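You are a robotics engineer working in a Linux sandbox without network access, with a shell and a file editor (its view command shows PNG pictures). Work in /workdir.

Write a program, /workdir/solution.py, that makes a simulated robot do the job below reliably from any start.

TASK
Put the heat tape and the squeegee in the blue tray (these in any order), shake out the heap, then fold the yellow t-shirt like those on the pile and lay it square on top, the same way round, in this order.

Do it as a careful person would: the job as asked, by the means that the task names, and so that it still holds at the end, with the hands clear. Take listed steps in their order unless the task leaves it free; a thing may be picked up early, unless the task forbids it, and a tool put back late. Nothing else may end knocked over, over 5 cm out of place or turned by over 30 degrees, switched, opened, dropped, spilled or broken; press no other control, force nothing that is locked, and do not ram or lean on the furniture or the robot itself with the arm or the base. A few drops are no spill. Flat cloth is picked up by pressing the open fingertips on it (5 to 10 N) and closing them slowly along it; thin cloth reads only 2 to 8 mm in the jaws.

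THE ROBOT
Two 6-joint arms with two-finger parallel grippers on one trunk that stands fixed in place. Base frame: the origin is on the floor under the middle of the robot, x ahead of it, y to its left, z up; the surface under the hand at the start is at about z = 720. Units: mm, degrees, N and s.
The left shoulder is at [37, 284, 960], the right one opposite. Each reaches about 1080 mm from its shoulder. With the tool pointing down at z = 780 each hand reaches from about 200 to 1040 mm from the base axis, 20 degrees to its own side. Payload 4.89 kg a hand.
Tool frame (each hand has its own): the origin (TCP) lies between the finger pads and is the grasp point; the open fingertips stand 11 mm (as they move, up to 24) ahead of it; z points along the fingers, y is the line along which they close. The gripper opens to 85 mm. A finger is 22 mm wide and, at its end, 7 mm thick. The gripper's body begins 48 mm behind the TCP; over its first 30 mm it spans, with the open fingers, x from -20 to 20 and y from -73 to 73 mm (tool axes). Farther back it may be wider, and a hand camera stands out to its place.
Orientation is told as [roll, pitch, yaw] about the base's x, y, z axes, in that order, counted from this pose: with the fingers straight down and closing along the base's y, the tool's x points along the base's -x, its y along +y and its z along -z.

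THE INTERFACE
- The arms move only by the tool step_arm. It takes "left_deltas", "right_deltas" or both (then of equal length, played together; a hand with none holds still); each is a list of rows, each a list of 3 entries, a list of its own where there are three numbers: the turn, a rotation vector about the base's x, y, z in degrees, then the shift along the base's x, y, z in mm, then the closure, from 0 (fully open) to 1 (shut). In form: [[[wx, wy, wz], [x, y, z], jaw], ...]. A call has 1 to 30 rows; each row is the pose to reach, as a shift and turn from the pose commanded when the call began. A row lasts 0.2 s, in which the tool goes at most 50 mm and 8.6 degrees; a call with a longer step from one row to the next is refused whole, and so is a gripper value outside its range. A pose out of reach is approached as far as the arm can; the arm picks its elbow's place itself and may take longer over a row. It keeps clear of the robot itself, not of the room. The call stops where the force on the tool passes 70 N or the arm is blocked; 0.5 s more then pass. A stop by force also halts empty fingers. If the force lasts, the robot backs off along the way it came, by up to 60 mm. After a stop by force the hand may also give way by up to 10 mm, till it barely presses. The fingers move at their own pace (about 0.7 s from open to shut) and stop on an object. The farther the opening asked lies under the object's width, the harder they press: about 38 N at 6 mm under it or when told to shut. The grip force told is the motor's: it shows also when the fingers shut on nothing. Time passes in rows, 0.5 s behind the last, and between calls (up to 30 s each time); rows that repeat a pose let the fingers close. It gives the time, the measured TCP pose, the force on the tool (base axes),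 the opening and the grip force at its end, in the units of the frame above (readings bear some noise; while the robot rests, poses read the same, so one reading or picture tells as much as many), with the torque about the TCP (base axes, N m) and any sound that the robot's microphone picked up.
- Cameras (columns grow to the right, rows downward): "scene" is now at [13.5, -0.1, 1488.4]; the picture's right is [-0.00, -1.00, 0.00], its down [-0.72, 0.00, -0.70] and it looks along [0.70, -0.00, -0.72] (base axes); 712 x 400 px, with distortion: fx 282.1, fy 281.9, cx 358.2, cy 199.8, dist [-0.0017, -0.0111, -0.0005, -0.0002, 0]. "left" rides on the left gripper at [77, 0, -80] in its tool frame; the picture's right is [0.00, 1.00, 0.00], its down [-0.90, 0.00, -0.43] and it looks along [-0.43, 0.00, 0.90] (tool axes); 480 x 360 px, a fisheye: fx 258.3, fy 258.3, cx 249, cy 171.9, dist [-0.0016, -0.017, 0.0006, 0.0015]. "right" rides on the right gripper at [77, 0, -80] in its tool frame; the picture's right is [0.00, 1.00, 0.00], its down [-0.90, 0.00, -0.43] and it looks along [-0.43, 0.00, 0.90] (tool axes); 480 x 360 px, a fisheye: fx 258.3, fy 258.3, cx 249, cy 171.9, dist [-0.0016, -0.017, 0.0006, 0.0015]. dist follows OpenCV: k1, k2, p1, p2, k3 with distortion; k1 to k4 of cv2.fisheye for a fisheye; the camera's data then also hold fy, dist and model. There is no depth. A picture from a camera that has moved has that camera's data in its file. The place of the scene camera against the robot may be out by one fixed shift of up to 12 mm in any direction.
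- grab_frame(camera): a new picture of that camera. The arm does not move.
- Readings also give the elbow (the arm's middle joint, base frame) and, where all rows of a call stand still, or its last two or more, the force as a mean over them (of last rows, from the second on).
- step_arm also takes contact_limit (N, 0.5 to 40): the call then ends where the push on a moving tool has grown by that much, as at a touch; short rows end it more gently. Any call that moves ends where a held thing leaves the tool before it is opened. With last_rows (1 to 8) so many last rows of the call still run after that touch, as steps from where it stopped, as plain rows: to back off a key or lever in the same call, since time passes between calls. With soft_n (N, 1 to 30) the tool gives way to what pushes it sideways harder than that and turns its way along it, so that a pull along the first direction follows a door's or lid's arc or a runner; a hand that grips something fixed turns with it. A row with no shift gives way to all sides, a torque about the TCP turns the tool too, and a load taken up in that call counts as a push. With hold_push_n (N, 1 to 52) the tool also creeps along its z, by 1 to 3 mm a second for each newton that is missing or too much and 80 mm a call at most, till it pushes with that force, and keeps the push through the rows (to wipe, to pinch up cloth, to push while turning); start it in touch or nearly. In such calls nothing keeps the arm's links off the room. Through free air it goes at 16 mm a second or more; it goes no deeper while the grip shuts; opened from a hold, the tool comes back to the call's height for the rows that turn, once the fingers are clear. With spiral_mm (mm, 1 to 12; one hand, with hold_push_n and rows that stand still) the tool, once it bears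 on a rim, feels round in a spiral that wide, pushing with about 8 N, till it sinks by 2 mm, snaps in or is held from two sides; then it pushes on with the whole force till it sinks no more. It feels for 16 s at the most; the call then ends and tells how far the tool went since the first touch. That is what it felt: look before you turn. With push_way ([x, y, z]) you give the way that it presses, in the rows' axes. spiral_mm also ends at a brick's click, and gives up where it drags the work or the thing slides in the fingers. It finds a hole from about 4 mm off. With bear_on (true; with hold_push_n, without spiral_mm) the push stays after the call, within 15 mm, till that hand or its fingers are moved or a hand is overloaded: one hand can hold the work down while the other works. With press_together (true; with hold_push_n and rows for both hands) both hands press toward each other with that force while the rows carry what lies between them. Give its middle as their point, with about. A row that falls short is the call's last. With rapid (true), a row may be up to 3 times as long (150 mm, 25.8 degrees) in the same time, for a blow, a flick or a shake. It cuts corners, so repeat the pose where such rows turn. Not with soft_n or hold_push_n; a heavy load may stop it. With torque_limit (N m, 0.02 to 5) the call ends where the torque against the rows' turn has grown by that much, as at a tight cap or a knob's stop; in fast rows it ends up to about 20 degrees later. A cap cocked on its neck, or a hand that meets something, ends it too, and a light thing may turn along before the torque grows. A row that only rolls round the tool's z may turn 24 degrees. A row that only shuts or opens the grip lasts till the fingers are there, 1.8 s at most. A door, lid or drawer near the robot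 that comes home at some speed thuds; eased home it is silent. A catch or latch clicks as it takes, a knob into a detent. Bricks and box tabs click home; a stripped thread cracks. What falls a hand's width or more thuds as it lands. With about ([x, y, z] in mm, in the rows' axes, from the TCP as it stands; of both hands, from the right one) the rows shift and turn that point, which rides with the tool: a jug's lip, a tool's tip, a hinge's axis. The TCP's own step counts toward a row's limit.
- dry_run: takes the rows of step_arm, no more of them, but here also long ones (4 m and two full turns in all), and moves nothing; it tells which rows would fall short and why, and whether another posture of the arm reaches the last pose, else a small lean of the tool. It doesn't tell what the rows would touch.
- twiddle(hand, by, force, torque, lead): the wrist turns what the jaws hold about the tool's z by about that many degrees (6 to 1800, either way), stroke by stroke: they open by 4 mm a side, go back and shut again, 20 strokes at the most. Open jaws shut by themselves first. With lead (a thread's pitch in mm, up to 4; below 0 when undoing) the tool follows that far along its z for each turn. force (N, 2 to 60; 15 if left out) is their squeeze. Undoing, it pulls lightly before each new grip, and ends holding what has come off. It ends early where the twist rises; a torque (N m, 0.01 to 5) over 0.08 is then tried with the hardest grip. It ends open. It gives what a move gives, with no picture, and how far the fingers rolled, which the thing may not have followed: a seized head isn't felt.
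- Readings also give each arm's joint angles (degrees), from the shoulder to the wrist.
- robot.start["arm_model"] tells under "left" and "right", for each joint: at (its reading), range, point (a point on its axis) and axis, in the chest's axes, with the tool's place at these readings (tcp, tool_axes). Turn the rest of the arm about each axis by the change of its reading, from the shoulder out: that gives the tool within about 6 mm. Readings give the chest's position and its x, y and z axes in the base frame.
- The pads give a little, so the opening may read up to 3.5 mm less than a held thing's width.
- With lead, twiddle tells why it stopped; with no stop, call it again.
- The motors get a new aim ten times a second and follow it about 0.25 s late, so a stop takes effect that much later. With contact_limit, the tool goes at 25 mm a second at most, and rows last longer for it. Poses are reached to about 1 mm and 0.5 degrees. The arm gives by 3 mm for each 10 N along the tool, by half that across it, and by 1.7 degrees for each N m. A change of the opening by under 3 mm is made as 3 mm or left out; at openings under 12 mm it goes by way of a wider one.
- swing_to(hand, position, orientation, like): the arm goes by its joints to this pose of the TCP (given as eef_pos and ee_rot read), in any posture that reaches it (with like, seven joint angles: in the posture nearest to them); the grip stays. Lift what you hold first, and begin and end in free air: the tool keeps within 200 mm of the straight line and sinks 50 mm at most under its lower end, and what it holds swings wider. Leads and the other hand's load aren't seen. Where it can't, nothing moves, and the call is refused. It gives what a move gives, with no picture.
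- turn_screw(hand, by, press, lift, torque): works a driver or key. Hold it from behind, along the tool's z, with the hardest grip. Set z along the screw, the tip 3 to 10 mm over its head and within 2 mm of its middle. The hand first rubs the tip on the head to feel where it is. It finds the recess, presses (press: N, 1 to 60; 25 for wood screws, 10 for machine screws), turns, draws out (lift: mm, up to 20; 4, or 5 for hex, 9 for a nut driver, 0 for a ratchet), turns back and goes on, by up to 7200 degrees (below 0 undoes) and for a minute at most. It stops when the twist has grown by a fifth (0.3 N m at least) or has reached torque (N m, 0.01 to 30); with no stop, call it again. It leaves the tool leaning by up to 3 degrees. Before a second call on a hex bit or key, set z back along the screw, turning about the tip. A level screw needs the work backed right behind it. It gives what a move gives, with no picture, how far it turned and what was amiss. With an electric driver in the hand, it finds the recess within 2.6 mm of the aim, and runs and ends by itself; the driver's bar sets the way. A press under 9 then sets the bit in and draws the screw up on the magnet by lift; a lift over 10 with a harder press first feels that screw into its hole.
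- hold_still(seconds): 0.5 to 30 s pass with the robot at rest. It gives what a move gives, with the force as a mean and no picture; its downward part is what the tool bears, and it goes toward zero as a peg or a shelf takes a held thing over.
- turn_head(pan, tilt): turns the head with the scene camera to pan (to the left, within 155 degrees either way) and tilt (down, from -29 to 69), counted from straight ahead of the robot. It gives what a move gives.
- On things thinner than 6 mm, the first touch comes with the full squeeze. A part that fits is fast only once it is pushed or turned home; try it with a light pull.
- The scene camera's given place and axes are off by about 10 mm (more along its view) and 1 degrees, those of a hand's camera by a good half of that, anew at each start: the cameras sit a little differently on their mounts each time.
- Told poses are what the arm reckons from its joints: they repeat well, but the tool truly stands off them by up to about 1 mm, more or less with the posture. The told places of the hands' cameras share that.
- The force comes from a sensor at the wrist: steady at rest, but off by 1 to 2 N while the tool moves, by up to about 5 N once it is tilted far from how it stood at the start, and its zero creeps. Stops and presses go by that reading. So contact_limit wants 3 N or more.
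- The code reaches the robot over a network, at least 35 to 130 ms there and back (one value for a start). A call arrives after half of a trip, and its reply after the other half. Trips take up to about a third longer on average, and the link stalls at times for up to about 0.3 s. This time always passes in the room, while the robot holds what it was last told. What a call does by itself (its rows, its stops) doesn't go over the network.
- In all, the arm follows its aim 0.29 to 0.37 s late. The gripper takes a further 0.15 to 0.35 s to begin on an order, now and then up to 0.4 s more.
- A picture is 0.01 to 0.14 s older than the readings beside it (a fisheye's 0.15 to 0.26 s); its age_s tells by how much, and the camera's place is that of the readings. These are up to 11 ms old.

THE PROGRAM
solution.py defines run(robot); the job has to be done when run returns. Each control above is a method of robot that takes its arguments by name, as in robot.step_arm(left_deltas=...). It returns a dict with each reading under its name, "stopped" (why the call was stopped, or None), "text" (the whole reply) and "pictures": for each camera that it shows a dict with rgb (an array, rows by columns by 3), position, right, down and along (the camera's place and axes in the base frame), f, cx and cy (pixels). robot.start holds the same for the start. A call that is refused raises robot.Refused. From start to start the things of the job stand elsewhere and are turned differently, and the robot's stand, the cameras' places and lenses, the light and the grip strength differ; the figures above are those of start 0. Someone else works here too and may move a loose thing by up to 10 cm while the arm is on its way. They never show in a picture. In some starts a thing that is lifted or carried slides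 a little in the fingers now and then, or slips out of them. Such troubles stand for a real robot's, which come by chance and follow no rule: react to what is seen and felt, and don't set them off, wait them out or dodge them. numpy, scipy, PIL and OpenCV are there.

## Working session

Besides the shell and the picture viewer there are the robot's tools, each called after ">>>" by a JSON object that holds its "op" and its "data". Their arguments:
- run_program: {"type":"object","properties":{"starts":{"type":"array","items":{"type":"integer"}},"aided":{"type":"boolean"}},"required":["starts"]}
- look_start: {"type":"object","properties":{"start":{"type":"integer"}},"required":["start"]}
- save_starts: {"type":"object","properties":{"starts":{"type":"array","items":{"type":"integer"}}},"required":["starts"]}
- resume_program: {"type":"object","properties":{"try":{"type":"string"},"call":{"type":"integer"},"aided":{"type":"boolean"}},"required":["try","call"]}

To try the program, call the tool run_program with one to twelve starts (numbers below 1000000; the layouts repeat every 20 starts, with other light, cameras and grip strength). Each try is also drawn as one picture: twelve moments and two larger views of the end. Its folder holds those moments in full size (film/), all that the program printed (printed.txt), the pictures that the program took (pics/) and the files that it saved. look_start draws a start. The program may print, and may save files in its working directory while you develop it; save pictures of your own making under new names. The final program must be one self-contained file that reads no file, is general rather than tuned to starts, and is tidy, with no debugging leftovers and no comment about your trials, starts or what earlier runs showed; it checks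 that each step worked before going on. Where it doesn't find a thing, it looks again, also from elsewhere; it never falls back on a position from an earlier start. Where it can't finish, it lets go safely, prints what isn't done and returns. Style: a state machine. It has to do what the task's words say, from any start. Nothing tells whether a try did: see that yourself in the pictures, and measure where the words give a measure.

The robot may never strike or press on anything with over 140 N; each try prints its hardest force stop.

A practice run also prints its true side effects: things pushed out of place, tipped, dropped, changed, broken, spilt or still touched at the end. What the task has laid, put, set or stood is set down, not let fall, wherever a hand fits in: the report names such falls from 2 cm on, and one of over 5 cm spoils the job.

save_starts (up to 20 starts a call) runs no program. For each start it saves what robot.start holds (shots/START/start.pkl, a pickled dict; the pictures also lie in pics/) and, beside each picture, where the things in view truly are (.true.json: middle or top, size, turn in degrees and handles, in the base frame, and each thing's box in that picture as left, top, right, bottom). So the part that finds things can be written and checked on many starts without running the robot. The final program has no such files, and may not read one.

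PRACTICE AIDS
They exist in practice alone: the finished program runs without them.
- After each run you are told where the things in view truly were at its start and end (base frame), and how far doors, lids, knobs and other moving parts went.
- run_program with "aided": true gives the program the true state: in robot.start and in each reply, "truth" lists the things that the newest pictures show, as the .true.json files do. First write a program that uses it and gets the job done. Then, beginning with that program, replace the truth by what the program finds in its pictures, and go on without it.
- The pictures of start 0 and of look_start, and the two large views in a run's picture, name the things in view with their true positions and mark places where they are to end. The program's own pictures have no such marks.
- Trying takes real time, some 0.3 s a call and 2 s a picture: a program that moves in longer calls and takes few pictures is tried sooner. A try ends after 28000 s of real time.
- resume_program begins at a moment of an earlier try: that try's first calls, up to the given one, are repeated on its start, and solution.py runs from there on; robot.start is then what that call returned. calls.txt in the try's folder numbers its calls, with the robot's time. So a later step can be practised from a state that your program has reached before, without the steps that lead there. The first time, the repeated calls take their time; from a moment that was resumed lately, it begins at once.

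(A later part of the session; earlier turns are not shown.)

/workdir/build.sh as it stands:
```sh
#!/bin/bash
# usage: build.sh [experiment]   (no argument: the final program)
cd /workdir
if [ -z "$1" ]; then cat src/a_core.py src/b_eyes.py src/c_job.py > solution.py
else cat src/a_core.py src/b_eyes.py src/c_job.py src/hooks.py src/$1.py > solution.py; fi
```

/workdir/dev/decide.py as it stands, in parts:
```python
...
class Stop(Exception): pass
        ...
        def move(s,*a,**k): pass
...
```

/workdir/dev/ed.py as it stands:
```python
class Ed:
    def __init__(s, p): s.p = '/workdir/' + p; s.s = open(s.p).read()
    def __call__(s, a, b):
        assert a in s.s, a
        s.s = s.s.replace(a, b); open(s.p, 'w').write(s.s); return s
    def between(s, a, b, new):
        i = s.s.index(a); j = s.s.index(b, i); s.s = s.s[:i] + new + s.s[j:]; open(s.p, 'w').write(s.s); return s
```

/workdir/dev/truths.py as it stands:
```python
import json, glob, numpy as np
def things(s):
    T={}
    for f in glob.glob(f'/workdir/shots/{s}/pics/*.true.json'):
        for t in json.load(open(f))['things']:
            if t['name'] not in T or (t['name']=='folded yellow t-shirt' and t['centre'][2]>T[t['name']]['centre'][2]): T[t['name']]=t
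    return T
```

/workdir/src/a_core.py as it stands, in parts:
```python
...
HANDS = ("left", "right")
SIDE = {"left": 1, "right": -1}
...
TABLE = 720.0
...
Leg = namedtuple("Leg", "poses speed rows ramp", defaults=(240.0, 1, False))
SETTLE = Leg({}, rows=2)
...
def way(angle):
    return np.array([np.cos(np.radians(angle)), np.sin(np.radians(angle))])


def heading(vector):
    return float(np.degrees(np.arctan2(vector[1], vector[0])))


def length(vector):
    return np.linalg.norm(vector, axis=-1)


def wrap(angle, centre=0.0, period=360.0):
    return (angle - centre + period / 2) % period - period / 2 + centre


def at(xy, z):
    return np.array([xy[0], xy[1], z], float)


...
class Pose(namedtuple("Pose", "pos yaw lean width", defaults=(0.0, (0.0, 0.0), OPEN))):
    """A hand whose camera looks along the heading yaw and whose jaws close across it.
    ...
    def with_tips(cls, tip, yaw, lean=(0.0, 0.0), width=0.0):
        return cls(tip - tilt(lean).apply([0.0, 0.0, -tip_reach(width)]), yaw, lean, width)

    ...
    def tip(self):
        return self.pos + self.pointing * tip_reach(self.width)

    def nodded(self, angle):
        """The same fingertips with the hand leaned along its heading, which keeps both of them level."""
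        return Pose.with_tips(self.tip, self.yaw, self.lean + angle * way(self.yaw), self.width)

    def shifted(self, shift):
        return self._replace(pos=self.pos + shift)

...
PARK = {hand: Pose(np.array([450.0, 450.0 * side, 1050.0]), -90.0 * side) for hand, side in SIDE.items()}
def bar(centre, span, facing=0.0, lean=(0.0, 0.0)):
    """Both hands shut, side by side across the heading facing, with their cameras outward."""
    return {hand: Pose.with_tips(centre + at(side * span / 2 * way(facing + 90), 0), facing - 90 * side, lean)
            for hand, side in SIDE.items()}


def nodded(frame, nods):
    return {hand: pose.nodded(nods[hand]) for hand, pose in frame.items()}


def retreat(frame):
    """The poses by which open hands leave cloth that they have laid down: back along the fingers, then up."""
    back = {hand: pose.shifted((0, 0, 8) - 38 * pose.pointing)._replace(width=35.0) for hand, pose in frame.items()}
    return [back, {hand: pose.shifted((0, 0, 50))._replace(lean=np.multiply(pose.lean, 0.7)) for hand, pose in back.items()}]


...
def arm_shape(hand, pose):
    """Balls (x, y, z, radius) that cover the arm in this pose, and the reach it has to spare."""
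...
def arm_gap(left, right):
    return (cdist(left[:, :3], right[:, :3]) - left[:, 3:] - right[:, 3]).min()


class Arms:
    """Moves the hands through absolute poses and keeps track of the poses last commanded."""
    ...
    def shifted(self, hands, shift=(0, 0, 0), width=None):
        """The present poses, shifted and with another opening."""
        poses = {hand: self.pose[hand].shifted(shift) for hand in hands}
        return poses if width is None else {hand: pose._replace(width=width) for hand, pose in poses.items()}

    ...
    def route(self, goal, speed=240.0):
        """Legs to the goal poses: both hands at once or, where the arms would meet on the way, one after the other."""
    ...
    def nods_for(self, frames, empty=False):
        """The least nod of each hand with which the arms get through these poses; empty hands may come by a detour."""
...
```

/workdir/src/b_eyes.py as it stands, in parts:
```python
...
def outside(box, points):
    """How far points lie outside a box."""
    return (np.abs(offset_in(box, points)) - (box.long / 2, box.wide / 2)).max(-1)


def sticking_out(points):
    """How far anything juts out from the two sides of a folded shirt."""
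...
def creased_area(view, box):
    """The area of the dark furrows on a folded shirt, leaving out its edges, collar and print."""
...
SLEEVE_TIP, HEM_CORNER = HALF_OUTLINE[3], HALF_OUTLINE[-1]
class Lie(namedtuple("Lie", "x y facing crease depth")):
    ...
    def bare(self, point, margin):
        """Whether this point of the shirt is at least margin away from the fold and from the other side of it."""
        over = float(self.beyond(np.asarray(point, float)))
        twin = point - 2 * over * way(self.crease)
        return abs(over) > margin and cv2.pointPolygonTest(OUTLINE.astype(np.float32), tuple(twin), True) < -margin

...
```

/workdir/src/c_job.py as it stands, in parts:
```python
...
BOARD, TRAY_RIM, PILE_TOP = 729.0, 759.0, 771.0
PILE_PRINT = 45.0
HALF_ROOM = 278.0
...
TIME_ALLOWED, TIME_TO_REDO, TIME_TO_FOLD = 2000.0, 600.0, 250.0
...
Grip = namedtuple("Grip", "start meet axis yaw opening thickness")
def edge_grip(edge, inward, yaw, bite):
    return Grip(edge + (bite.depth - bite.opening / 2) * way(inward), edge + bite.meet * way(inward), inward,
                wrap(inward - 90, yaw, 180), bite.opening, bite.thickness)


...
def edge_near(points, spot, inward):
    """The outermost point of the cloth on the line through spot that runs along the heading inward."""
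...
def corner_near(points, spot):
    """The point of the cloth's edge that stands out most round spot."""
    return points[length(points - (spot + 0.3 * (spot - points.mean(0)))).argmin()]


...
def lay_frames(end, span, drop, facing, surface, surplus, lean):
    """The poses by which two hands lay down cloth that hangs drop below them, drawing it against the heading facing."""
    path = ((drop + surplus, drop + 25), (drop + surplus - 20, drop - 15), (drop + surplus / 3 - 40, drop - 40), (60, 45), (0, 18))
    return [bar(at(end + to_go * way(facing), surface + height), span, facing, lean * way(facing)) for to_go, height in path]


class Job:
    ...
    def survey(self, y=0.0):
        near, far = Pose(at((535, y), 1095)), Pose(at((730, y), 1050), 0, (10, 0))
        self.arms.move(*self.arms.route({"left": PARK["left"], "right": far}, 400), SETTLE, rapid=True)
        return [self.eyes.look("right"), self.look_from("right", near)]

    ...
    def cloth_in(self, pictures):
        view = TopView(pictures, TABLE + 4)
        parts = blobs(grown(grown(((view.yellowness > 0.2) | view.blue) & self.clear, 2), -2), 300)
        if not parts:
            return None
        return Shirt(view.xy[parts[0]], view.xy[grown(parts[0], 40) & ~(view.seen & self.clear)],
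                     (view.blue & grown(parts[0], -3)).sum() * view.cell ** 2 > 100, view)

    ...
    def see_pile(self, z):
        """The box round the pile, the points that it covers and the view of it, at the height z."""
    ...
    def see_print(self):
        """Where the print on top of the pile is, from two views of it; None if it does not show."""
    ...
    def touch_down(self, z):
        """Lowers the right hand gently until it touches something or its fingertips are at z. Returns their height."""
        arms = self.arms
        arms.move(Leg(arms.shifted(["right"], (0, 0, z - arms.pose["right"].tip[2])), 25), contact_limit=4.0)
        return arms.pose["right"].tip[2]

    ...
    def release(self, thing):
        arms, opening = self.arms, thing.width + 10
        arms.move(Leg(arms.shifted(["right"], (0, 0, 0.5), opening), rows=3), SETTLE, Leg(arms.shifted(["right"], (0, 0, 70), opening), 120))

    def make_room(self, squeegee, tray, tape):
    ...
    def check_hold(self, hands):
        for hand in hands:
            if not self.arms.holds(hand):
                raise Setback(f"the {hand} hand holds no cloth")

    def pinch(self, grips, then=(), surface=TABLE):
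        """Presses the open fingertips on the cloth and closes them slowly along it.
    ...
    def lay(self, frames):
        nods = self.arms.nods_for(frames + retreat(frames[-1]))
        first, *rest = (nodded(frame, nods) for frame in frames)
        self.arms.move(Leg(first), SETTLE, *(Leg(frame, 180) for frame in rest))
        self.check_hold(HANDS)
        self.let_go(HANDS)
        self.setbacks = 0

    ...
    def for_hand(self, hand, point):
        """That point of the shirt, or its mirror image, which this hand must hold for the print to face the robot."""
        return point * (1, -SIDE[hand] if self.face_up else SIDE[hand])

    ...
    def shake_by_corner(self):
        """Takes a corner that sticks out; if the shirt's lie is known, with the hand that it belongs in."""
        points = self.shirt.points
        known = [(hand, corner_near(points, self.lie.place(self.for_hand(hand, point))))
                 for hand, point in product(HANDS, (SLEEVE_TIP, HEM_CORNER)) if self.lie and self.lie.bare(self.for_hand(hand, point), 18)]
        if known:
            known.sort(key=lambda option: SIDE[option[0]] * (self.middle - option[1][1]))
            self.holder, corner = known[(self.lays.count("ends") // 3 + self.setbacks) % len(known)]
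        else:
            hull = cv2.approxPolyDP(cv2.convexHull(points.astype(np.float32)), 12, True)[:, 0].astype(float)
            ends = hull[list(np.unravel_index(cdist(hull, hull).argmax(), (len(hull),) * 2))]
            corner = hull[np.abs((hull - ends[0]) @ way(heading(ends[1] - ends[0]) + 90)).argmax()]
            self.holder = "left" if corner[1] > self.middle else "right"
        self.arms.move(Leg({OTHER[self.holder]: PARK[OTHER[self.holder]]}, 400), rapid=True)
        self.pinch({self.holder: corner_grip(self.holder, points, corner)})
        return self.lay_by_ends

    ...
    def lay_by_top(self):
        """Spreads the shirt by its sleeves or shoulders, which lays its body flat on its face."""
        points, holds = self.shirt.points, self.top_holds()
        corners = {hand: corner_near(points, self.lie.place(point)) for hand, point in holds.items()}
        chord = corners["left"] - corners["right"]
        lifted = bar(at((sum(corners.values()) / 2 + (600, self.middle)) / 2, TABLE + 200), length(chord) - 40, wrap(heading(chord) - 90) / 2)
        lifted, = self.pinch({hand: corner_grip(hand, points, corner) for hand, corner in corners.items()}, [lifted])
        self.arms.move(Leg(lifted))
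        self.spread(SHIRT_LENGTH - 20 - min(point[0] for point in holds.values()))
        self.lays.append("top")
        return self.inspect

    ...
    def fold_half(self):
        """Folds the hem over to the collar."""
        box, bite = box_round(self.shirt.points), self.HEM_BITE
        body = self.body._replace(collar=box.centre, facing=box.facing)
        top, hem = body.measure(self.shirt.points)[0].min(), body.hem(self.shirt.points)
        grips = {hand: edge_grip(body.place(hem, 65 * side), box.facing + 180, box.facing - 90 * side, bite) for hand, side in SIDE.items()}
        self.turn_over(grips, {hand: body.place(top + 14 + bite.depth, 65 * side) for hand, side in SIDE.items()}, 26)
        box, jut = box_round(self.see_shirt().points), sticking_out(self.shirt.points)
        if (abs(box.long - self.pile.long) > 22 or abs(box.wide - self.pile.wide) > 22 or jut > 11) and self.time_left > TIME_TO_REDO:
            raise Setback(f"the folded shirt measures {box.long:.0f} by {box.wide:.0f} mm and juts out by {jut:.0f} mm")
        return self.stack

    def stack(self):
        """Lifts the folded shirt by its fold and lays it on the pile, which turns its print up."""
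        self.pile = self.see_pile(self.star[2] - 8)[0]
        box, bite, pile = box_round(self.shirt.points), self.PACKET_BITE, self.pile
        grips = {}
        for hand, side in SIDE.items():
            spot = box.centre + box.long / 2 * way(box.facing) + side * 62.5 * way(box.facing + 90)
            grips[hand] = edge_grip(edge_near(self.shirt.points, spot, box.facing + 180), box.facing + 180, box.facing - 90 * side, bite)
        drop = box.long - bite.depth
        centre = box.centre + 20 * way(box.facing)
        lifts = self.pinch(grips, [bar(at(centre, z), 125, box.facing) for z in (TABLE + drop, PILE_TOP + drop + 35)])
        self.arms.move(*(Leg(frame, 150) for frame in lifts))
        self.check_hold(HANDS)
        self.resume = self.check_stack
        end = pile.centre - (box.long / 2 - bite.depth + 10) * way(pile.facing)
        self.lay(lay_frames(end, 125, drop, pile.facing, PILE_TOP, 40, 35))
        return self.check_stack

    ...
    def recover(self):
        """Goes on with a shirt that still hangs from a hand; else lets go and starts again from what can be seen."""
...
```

View /workdir/tmp/a.png

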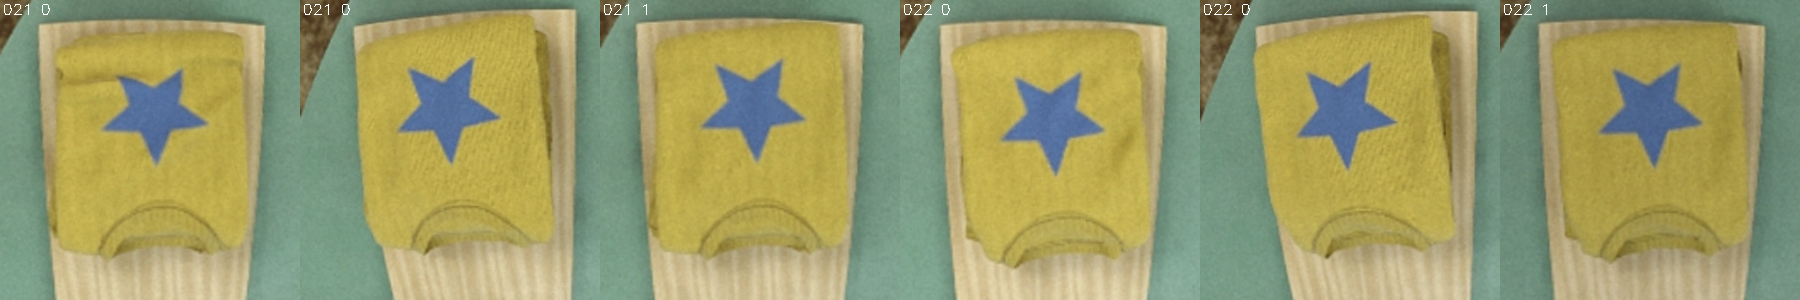

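```bash
cd /workdir; cat > tmp/e2.py <<'E'
import sys; sys.path.insert(0,'/workdir/dev'); sys.path.insert(0,'/workdir')
from ed import Ed
b=Ed('src/b_eyes.py')
b('(230 - sleeves) / 30','(205 - sleeves) / 25')
c=Ed('src/c_job.py')
c.between('def lay_frames(','class Job:','''def lay_frames(end, span, drop, facing, surplus, lean):
    """The poses by which two hands lay down cloth that hangs drop below them, drawing it against the heading facing.

    The hands start surplus farther off than the cloth is long, and end with the middle of their fingertips at end.
    """
    path = ((drop + surplus, drop + 7), (drop + surplus - 20, drop - 33), (drop + surplus / 3 - 40, drop - 58), (60, 25), (0, 0))
    return [bar(end + at(to_go * way(facing), height), span, facing, lean * way(facing)) for to_go, height in path]


''')
c('''        end = np.array([self.near + 90, self.middle + max(span / 2 - 225, 0)])
        self.lay(lay_frames(end, span, drop, 0, TABLE, 90, np.interp(drop, (300, 380), (15, 35))))''','''        end = at((self.near + 90, self.middle + max(span / 2 - 225, 0)), TABLE + 18)
        self.lay(lay_frames(end, span, drop, 0, 90, np.interp(drop, (300, 380), (15, 35))))''')
c('''    def lay(self, frames):
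''','''    def lay(self, frames):
        """Takes the hanging cloth to the first poses, lets it come to rest, draws it through the others and lets go."""
''')
c('''        self.arms.move(Leg(first), SETTLE, *(Leg(frame, 180) for frame in rest))
''','''        self.arms.move(Leg(first, 160), Leg({}, rows=3))
        self.check_hold(HANDS)
        self.arms.move(*(Leg(frame, 180) for frame in rest))
''')
c('''        end = pile.centre - (box.long / 2 - bite.depth + 10) * way(pile.facing)
        self.lay(lay_frames(end, 125, drop, pile.facing, PILE_TOP, 40, 35))
        return self.check_stack
''','''        self.fold = pile.centre - (box.long / 2 - 6) * way(pile.facing)
        self.lay(lay_frames(at(self.fold + bite.depth * way(pile.facing), PILE_TOP + 38), 125, drop - 20, pile.facing, 60, 22))
        return self.smooth

    def smooth(self):
        """Strokes the top of the shirt lightly toward its fold, which draws out the slack that the fingers have left."""
        arms, facing = self.arms, self.pile.facing
        frames = [bar(at(self.fold + 18 * way(facing), PILE_TOP + height), 125, facing) for height in (100, 45, 4)]
        nods = arms.nods_for(frames, empty=True)
        above, close, pressed = (nodded(frame, nods) for frame in frames)
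        arms.move(*arms.route(above), Leg(close), SETTLE)
        arms.move(Leg(pressed, 25), contact_limit=3.0)
        arms.move(Leg(arms.shifted(HANDS, at(-9 * way(facing), 0)), 20), SETTLE)
        arms.move(Leg(arms.shifted(HANDS, (0, 0, 90)), 120))
        return self.check_stack
''')
c('self.body = self.holder = None','self.body = self.holder = self.fold = None')
c.between('''        left_behind = self.cloth_in''','''    def recover(self):''','''        left_behind = self.cloth_in(self.survey(self.middle))
        star = self.see_print()
        box, points, view = self.see_pile(PILE_TOP + 14)
        overhang, covered = outside(self.pile, points).max(), star is None or star[2] > self.star[2] + 6
        if left_behind and left_behind.points[:, 1].mean() > self.middle - HALF_ROOM or not covered and overhang < 25:
            self.resume = self.inspect
            return self.inspect
        place = self.pile._replace(centre=self.pile.centre + (12 - PILE_PRINT) * way(self.pile.facing), long=52, wide=36)
        square = covered and star is not None and outside(place, star[:2]) < 0 and overhang < 16
        if square and sticking_out(points) < 11 and creased_area(view, box) < 110:
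            self.to_do.clear()
            return None
        self.to_do = ["laying the t-shirt smooth and square on the pile"]
        return self.take_off if self.time_left > TIME_TO_REDO else None

    def take_off(self):
        """Lifts a badly laid shirt off the pile, by the part that hangs over if there is one, to begin again."""
        points = self.see_pile(PILE_TOP)[1]
        over = points[outside(self.pile, points) > 30]
        spot, surface = self.pile.centre, PILE_TOP + 14
        if len(over) > 2000:
            spot = over[length(over - over.mean(0)).argmin()]
            self.arms.move(Leg({"right": Pose.with_tips(at(spot, PILE_TOP + 60), 0.0, width=45.0)}), SETTLE)
            surface = self.touch_down(TABLE - 4)
        self.pinch({"right": Grip(spot, spot, 90.0, 0.0, 45.0, 0.0)}, surface=surface)
        self.arms.move(Leg(self.arms.shifted(["right"], (0, 0, 380)), 150))
        self.check_hold(["right"])
        self.resume = self.inspect
        return self.shake_and_pass

''')
c('''            except Setback as setback:
''','''            except (Setback, ValueError, IndexError) as setback:  # the latter two: a shape that cannot be measured
''')
h=Ed('src/hooks.py'); h('fold_half stack check_stack','fold_half stack smooth check_stack')
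E
python3 tmp/e2.py; cd dev; python3 - <<'E'
from lib import *
for f in lay_frames(at((0,0),38),125,174-20,0,60,22): print(f['left'].tip.round())
for f in lay_frames(at((0,0),18),125,300,0,90,22): print(f['left'].tip.round())
E
```

```text
[214.  62. 199.]
[194.  62. 159.]
[134.  62. 134.]
[60. 62. 63.]
[ 0. 62. 38.]
[390.  62. 325.]
[370.  62. 285.]
[290.  62. 260.]
[60. 62. 43.]
[ 0. 62. 18.]
```

```bash
cd /workdir; cat > tmp/e3.py <<'E'
import sys; sys.path.insert(0,'/workdir/dev'); sys.path.insert(0,'/workdir')
from ed import Ed
c=Ed('src/c_job.py')
c.between('def lay_frames(','class Job:','''def lay_frames(end, span, drop, facing, surface, surplus, lean):
    """The poses by which two hands lay down cloth that hangs drop below them, drawing it against the heading facing.

    They start surplus farther off than the cloth is long, and finish with their fingertips on both sides of end.
    """
    path = ((drop + surplus, surface + drop + 25), (drop + surplus - 20, surface + drop - 15),
            (drop + surplus / 3 - 40, surface + drop - 40), (60, end[2] + 25), (0, end[2]))
    return [bar(at(end[:2] + to_go * way(facing), z), span, facing, lean * way(facing)) for to_go, z in path]


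''')
c('lay_frames(end, span, drop, 0, 90,','lay_frames(end, span, drop, 0, TABLE, 90,')
c('''        self.lay(lay_frames(at(self.fold + bite.depth * way(pile.facing), PILE_TOP + 38), 125, drop - 20, pile.facing, 60, 22))
''','''        end = at(self.fold + bite.depth * way(pile.facing), PILE_TOP + 38)
        self.lay(lay_frames(end, self.PACKET_SPAN, drop, pile.facing, PILE_TOP, 40, 22))
''')
c('side * 62.5 * way(box.facing + 90)','side * self.PACKET_SPAN / 2 * way(box.facing + 90)')
c('bar(at(centre, z), 125, box.facing)','bar(at(centre, z), self.PACKET_SPAN, box.facing)')
c('PILE_TOP + height), 125, facing)','PILE_TOP + height), self.PACKET_SPAN, facing)')
c('''    FOLD_AT = (91.0, 82.0)
''','''    PACKET_SPAN = 125.0
    FOLD_AT = (91.0, 82.0)  # how far from the shirt's middle its sides are folded, at the collar and at the hem
''')
c('''BOARD, TRAY_RIM, PILE_TOP = 729.0, 759.0, 771.0
PILE_PRINT = 45.0
HALF_ROOM = 278.0
CLEARANCE = 16.0
''','''BOARD, TRAY_RIM, PILE_TOP = 729.0, 759.0, 771.0
PILE_PRINT = 45.0  # from the middle of a folded shirt to its print
HALF_ROOM = 278.0  # half the width of table that the outspread shirt needs
CLEARANCE = 16.0  # how much wider than a thing the jaws open for it
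''')
c('''STAR_VIEWS = (''','''# Hand, yaw, sideways lean and offset from the pile's print of the views that calibrate the hand cameras.
STAR_VIEWS = (''')
c('''    """A state machine: each state does one step, checks it and returns the next state."""
''','''    """A state machine: each state does one step, checks it and returns the next state.

    calibrate -> stow (once for each thing) -> map_table -> inspect
    inspect -> take_heap -> shake_and_pass -> lay_by_ends -> inspect
    inspect -> shake_by_corner -> lay_by_ends -> inspect
    inspect -> lay_by_top or lay_by_hem -> inspect
    inspect -> fold_side (twice) -> fold_half -> stack -> smooth -> check_stack
    check_stack -> the end, or take_off -> shake_and_pass
    any setback -> recover
    """
''')
c('''        left_behind = self.cloth_in(self.survey(self.middle))
        star = self.see_print()''','''        cloth = self.cloth_in(self.survey(self.middle))
        on_table = cloth and cloth.points[:, 1].mean() > self.middle - HALF_ROOM
        star = self.see_print()''')
c('''        if left_behind and left_behind.points[:, 1].mean() > self.middle - HALF_ROOM or not covered and overhang < 25:''','''        if on_table or (not covered and overhang < 25):''')
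c('''        if tape_at is None or squeegee_at is None and abs(tape_at) < 20 and self.setbacks < 2:''','''        if tape_at is None or (squeegee_at is None and abs(tape_at) < 20 and self.setbacks < 2):''')
b=Ed('src/b_eyes.py')
b('''FINGER_ROW = 200
''','''FINGER_ROW = 200  # below this row of a hand camera's picture the fingers are in view
''')
b('''SHIRT_LENGTH = 442.0
''','''# Points of the flat shirt, as (down from the collar, sideways from the middle).
SHIRT_LENGTH = 442.0
''')
E
python3 tmp/e3.py; ./build.sh x0; G='tight|SETB|Error|note|line |== [sc]|nods|Done|done' python3 dev/mock.py 0,CH,SH,SS,flat 12,SH2,SS,flat 2>&1 | head -50; python3 -m pyflakes src/../solution.py 2>&1 | head; awk 'length>135{print FILENAME": "FNR": "length}' src/[abc]_*.py; sed -n '/def inspect/,/def take_heap/p' src/c_job.py
```

```text
== calibrate t=0
== stow t=26
== stow t=56
== stow t=88
== shake_and_pass t=115
== shake_by_corner t=170
note SS
note SMOOTH0.0:255/257,sh-0.1,L443,c0,h157
   nods fold_side {'left': 8, 'right': 16}
   nods fold_side {'left': 16, 'right': 8}
   nods fold_half {'left': 0, 'right': 16}
note packet:222x187,j1
== stack t=327
   nods stack {'left': 24, 'right': 0}
== smooth t=348
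== check_stack t=355
== calibrate t=0
== stow t=26
== stow t=56
== stow t=88
== shake_and_pass t=115
note SS
note SMOOTH0.1:254/257,sh-0.2,L443,c1,h157
   nods fold_side {'left': 8, 'right': 16}
   nods fold_side {'left': 16, 'right': 8}
   nods fold_half {'left': 0, 'right': 16}
note packet:222x186,j0
== stack t=282
   nods stack {'left': 32, 'right': 0}
== smooth t=303
== check_stack t=311
Done.
start 0 ok 375 s 236 calls
Done.
start 12 ok 331 s 215 calls
python3.13: No module named pyflakes
src/c_job.py: 222: 141
src/c_job.py: 525: 139
src/c_job.py: 551: 142
src/c_job.py: 604: 140
src/c_job.py: 618: 137
    def inspect(self):
        """Looks how the shirt lies and picks the step that brings it nearer to lying flat on its face, collar near."""
        shirt = self.see_shirt()
        box = box_round(shirt.points)
        if max(box.long, box.wide) < 320 or self.setbacks > 2:
            return self.take_heap
        misfit, self.lie = self.matcher.fit(shirt.points, shirt.hidden, flat=True)
        flat = misfit < 0.45
        if not flat:
            misfit, self.lie = self.matcher.fit(shirt.points, shirt.hidden)
            if misfit > 0.35:
                self.lie = None
                return self.shake_by_corner
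        self.face_up = lies_face_up(shirt, self.lie)
        if not self.face_up and abs(wrap(self.lie.facing)) < 20:
            body = self.body = Body.of(shirt.points)
            tolerance = 1 + 0.15 * self.lays.count("hem") if self.time_left > TIME_TO_FOLD else np.inf
            if flat and abs(body.facing) < 12 and abs(self.lie.y - self.middle) < 50 and body.flaw(shirt.points) < tolerance:
                self.sides_to_fold, self.lays = [1, -1], []
                return self.fold_side
            if sum(body.reach(shirt.points, body.long - 22)) > 296 and self.lays[-1:] != ["hem"] and self.setbacks < 2:
                return self.lay_by_hem
        holds = self.top_holds()
        if len(holds) == 2 and self.lays[-2:] != ["top", "top"] and self.setbacks < 2:
            chord = self.lie.place(holds["left"]) - self.lie.place(holds["right"])
            if length(chord) > 200 and abs(wrap(heading(chord) - 90)) < 95:
                return self.lay_by_top
        return self.shake_by_corner

    def for_hand(self, hand, point):
        """That point of the shirt, or its mirror image, which this hand must hold for the print to face the robot."""
        return point * (1, -SIDE[hand] if self.face_up else SIDE[hand])

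    def top_holds(self):
        """For each hand the end of its sleeve or else its shoulder, if they can be pinched."""
        return {hand: self.for_hand(hand, point) for hand in HANDS for point in (SHOULDER, SLEEVE_TIP)
                if self.lie.can_be_pinched(self.for_hand(hand, point))}

    def take_heap(self):
```

```bash
cd /workdir/dev; python3 - <<'E'
from lib import *
from truths import things
class R: 
    def dry_run(s,**k): return {'text':''}
A=Arms.__new__(Arms); A.can_follow=lambda legs: True; A.pose=dict(PARK)
for sid in range(0,20):
    P=things(sid)['folded yellow t-shirt']; c=np.array(P['centre'][:2])-(4,0); f=P['yaw']+90; row=[]
    for lean in (15,22,26,30,35):
        end=at(c-(111-6-48)*way(f),PILE_TOP+38); fr=lay_frames(end,125,174,f,PILE_TOP,40,lean); fr=fr+retreat(fr[-1])
        n=A.nods_for(fr); gaps=[int(arm_gap(*(arm_shape(h,x[h])[0] for h in HANDS))) for x in fr]; sp=[int(min(arm_shape(h,x[h])[1] for h in HANDS)) for x in fr]
        row.append('%d,%d g%d s%d'%(n['left'],n['right'],min(gaps),min(sp)))
    print(sid,c,round(f),' | '.join(row))
E
```

```text
0 [ 566. -355.] -11 32,0 g40 s-59 | 16,0 g40 s-33 | 16,0 g40 s-19 | 8,0 g40 s-6 | 0,0 g40 s8
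1 [ 592. -337.] -2 24,0 g37 s-46 | 16,0 g37 s-23 | 8,0 g37 s-10 | 8,0 g36 s1 | 0,0 g36 s15
2 [ 566. -341.] 1 16,0 g34 s-27 | 8,0 g33 s-5 | 8,0 g32 s6 | 0,0 g31 s17 | 0,0 g31 s30
3 [ 564. -353.] 1 16,0 g32 s-35 | 8,0 g31 s-13 | 8,0 g30 s-1 | 0,0 g29 s9 | 0,0 g29 s22
4 [ 565. -346.] 2 16,0 g32 s-28 | 8,0 g31 s-7 | 8,0 g30 s4 | 0,0 g29 s15 | 0,0 g29 s28
5 [ 562. -348.] -2 16,0 g36 s-35 | 8,0 g35 s-12 | 8,0 g34 s0 | 0,0 g34 s11 | 0,0 g33 s24
6 [ 578. -372.] -6 32,0 g37 s-70 | 24,0 g36 s-46 | 16,0 g36 s-33 | 16,0 g36 s-21 | 8,0 g36 s-7
7 [ 605. -351.] 1 24,0 g34 s-59 | 16,0 g33 s-37 | 16,0 g33 s-25 | 8,0 g32 s-13 | 8,0 g32 s0
8 [ 587. -379.] -5 32,0 g36 s-79 | 24,0 g36 s-55 | 24,0 g35 s-43 | 16,0 g35 s-31 | 16,0 g34 s-17
9 [ 578. -334.] -16 32,0 g40 s-59 | 24,0 g40 s-32 | 16,0 g40 s-17 | 8,0 g40 s-3 | 0,0 g40 s12
10 [ 588. -333.] -3 24,0 g38 s-42 | 16,0 g38 s-19 | 8,0 g37 s-6 | 8,0 g37 s6 | 0,0 g37 s20
11 [ 601. -383.] -2 32,0 g33 s-85 | 24,0 g32 s-63 | 24,0 g32 s-50 | 16,0 g31 s-39 | 16,0 g31 s-25Traceback (most recent call last):
  File "<stdin>", line 10, in <module>
  File "<string>", line 231, in nods_for
Setback: the arms have no room for the next move
```

```bash
cd /workdir; cat > tmp/e4.py <<'E'
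import sys; sys.path.insert(0,'/workdir/dev'); sys.path.insert(0,'/workdir')
from ed import Ed
c=Ed('src/c_job.py')
c.between('def lay_frames(','class Job:','''def lay_frames(end, span, drop, facing, surface, surplus, leans):
    """The poses by which two hands lay down cloth that hangs drop below them, drawing it against the heading facing.

    They start surplus farther off than the cloth is long and finish on both sides of end, going from one lean to the other.
    """
    path = ((drop + surplus, surface + drop + 25), (drop + surplus - 20, surface + drop - 15),
            (drop + surplus / 3 - 40, surface + drop - 40), (60, end[2] + 25), (0, end[2]))
    return [bar(at(end[:2] + to_go * way(facing), z), span, facing, lean * way(facing))
            for (to_go, z), lean in zip(path, np.linspace(*leans, len(path)))]


''')
c('''        self.lay(lay_frames(end, span, drop, 0, TABLE, 90, np.interp(drop, (300, 380), (15, 35))))''','''        lean = np.interp(drop, (300, 380), (15, 35))
        self.lay(lay_frames(end, span, drop, 0, TABLE, 90, (lean, lean)))''')
c('PILE_TOP, 40, 22))','PILE_TOP, 40, (38, 22)))')
c('''        arms.move(Leg(arms.shifted(["right"], (0, 0, 0.5), opening), rows=3), SETTLE, Leg(arms.shifted(["right"], (0, 0, 70), opening), 120))
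''','''        opened, raised = (arms.shifted(["right"], (0, 0, height), opening) for height in (0.5, 70))
        arms.move(Leg(opened, rows=3), SETTLE, Leg(raised, 120))
''')
c('''        known = [(hand, corner_near(points, self.lie.place(self.for_hand(hand, point))))
                 for hand, point in product(HANDS, (SLEEVE_TIP, HEM_CORNER)) if self.lie and self.lie.bare(self.for_hand(hand, point), 18)]
''','''        corners = [(hand, self.for_hand(hand, point)) for hand in HANDS for point in (SLEEVE_TIP, HEM_CORNER) if self.lie]
        known = [(hand, corner_near(points, self.lie.place(point))) for hand, point in corners if self.lie.bare(point, 18)]
''')
c('''        lifted = bar(at((sum(corners.values()) / 2 + (600, self.middle)) / 2, TABLE + 200), length(chord) - 40, wrap(heading(chord) - 90) / 2)
''','''        centre = (sum(corners.values()) / 2 + (600, self.middle)) / 2
        lifted = bar(at(centre, TABLE + 200), length(chord) - 40, wrap(heading(chord) - 90) / 2)
''')
c('''        grips = {hand: edge_grip(body.place(hem, 65 * side), box.facing + 180, box.facing - 90 * side, bite) for hand, side in SIDE.items()}
''','''        grips = {hand: edge_grip(body.place(hem, 65 * side), box.facing + 180, box.facing - 90 * side, bite)
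                 for hand, side in SIDE.items()}
''')
c('''        if (abs(box.long - self.pile.long) > 22 or abs(box.wide - self.pile.wide) > 22 or jut > 11) and self.time_left > TIME_TO_REDO:
''','''        neat = abs(box.long - self.pile.long) < 22 and abs(box.wide - self.pile.wide) < 22 and jut < 11
        if not neat and self.time_left > TIME_TO_REDO:
''')
c('''            grips[hand] = edge_grip(edge_near(self.shirt.points, spot, box.facing + 180), box.facing + 180, box.facing - 90 * side, bite)
''','''            edge = edge_near(self.shirt.points, spot, box.facing + 180)
            grips[hand] = edge_grip(edge, box.facing + 180, box.facing - 90 * side, bite)
''')
c('''            known.sort(key=lambda option: SIDE[option[0]] * (self.middle - option[1][1]))
''','''            # The corner farthest on its hand's own side comes first; the others get their turn if that leads nowhere.
            known.sort(key=lambda option: SIDE[option[0]] * (self.middle - option[1][1]))
''')
E
python3 tmp/e4.py; cd dev; python3 - <<'E'
from lib import *
from truths import things
A=Arms.__new__(Arms); A.can_follow=lambda legs: True; A.pose=dict(PARK)
for sid in range(0,20):
    P=things(sid)['folded yellow t-shirt']; c=np.array(P['centre'][:2])-(4,0); f=P['yaw']+90; row=[]
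    for lean in ((35,22),(38,22),(44,22)):
        end=at(c-(111-6-48)*way(f),PILE_TOP+38); fr=lay_frames(end,125,174,f,PILE_TOP,40,lean); fr=fr+retreat(fr[-1])
        n=A.nods_for(fr); gaps=[int(arm_gap(*(arm_shape(h,x[h])[0] for h in HANDS))) for x in fr]; sp=[int(min(arm_shape(h,x[h])[1] for h in HANDS)) for x in fr]
        row.append('%d,%d s%d'%(n['left'],n['right'],min(sp)))
    n=A.nods_for([bar(at(c-87*way(f),PILE_TOP+h),125,f) for h in(100,45,4)])
    print(sid,c,round(f),' | '.join(row),'| smooth',n['left'],n['right'])
E
```

```text
0 [ 566. -355.] -11 0,0 s8 | 0,0 s16 | 0,0 s31 | smooth 0 0
1 [ 592. -337.] -2 0,0 s15 | 0,0 s23 | 0,0 s36 | smooth 0 0
2 [ 566. -341.] 1 0,0 s30 | 0,0 s37 | 0,0 s50 | smooth 0 0
3 [ 564. -353.] 1 0,0 s22 | 0,0 s29 | 0,0 s41 | smooth 0 0
4 [ 565. -346.] 2 0,0 s28 | 0,0 s35 | 0,0 s47 | smooth 0 0
5 [ 562. -348.] -2 0,0 s24 | 0,0 s32 | 0,0 s45 | smooth 0 0
6 [ 578. -372.] -6 8,0 s-7 | 8,0 s0 | 0,0 s14 | smooth 0 0
7 [ 605. -351.] 1 8,0 s0 | 8,0 s6 | 0,0 s19 | smooth 0 0
8 [ 587. -379.] -5 16,0 s-17 | 8,0 s-9 | 8,0 s4 | smooth 0 0
9 [ 578. -334.] -16 0,0 s12 | 0,0 s21 | 0,0 s37 | smooth 0 0
10 [ 588. -333.] -3 0,0 s20 | 0,0 s27 | 0,0 s41 | smooth 0 0
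11 [ 601. -383.] -2 16,0 s-25 | 16,0 s-18 | 8,0 s-5 | smooth 0 0
12 [ 575. -366.] -14 8,0 s-8 | 8,0 s0 | 0,0 s14 | smooth 0 0
13 [ 591. -368.] 7 8,0 s0 | 8,0 s5 | 0,8 s17 | smooth 0 0
14 [ 589. -361.] -6 8,0 s-5 | 8,0 s2 | 0,0 s16 | smooth 0 0
15 [ 558. -345.] -1 0,0 s30 | 0,0 s37 | 0,0 s50 | smooth 0 0
16 [ 556. -335.] -7 0,0 s34 | 0,0 s42 | 0,0 s56 | smooth 0 0
17 [ 588. -381.] -6 16,0 s-20 | 8,0 s-12 | 8,0 s1 | smooth 0 0
18 [ 592. -341.] -5 0,0 s9 | 0,0 s17 | 0,0 s31 | smooth 0 0
19 [ 544. -342.] 0 0,0 s41 | 0,0 s48 | 0,0 s61 | smooth 0 0
```

```bash
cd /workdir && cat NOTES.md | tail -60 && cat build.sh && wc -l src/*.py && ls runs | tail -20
```

```text
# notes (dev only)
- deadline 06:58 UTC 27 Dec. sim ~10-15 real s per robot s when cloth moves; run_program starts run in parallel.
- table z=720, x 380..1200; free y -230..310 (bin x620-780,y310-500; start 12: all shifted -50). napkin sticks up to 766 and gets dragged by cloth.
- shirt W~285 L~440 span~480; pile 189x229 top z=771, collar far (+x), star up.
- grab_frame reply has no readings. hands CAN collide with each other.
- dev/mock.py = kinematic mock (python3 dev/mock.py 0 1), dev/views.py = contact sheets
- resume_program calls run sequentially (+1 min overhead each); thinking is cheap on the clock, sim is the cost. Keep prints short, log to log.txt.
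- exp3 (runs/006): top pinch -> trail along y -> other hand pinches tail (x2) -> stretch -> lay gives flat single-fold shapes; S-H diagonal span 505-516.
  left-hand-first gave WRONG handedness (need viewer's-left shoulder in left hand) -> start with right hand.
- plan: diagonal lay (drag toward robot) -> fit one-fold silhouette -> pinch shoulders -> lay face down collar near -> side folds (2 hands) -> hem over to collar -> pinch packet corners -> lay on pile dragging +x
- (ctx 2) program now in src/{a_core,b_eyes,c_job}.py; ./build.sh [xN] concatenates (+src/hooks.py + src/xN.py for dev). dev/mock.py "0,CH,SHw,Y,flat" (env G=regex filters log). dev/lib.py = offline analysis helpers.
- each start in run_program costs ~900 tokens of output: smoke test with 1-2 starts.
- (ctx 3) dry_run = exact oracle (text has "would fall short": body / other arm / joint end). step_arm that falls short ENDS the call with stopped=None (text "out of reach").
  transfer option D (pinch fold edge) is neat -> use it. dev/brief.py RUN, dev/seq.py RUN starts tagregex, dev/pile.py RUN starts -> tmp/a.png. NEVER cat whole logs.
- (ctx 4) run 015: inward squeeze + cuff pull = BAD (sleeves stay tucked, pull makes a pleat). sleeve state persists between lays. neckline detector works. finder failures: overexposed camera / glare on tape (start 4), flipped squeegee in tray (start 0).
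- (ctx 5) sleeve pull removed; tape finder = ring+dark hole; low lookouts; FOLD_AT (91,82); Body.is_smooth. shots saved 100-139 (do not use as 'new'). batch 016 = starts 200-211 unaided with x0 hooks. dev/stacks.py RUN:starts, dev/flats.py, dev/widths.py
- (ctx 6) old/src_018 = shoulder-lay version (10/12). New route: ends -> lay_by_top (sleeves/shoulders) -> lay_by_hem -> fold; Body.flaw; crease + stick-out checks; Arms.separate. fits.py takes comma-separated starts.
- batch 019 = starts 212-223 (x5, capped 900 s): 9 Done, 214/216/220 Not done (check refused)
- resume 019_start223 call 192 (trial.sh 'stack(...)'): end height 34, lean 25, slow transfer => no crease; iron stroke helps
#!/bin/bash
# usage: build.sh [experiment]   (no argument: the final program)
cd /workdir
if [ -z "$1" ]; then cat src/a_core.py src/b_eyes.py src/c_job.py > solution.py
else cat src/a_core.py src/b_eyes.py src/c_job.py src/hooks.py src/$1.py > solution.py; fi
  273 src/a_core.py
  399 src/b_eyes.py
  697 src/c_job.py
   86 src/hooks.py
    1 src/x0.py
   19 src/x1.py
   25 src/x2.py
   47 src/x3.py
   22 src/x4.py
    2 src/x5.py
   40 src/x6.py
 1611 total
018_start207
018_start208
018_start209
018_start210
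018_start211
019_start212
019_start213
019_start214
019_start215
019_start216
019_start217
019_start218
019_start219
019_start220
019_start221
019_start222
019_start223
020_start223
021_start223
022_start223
```

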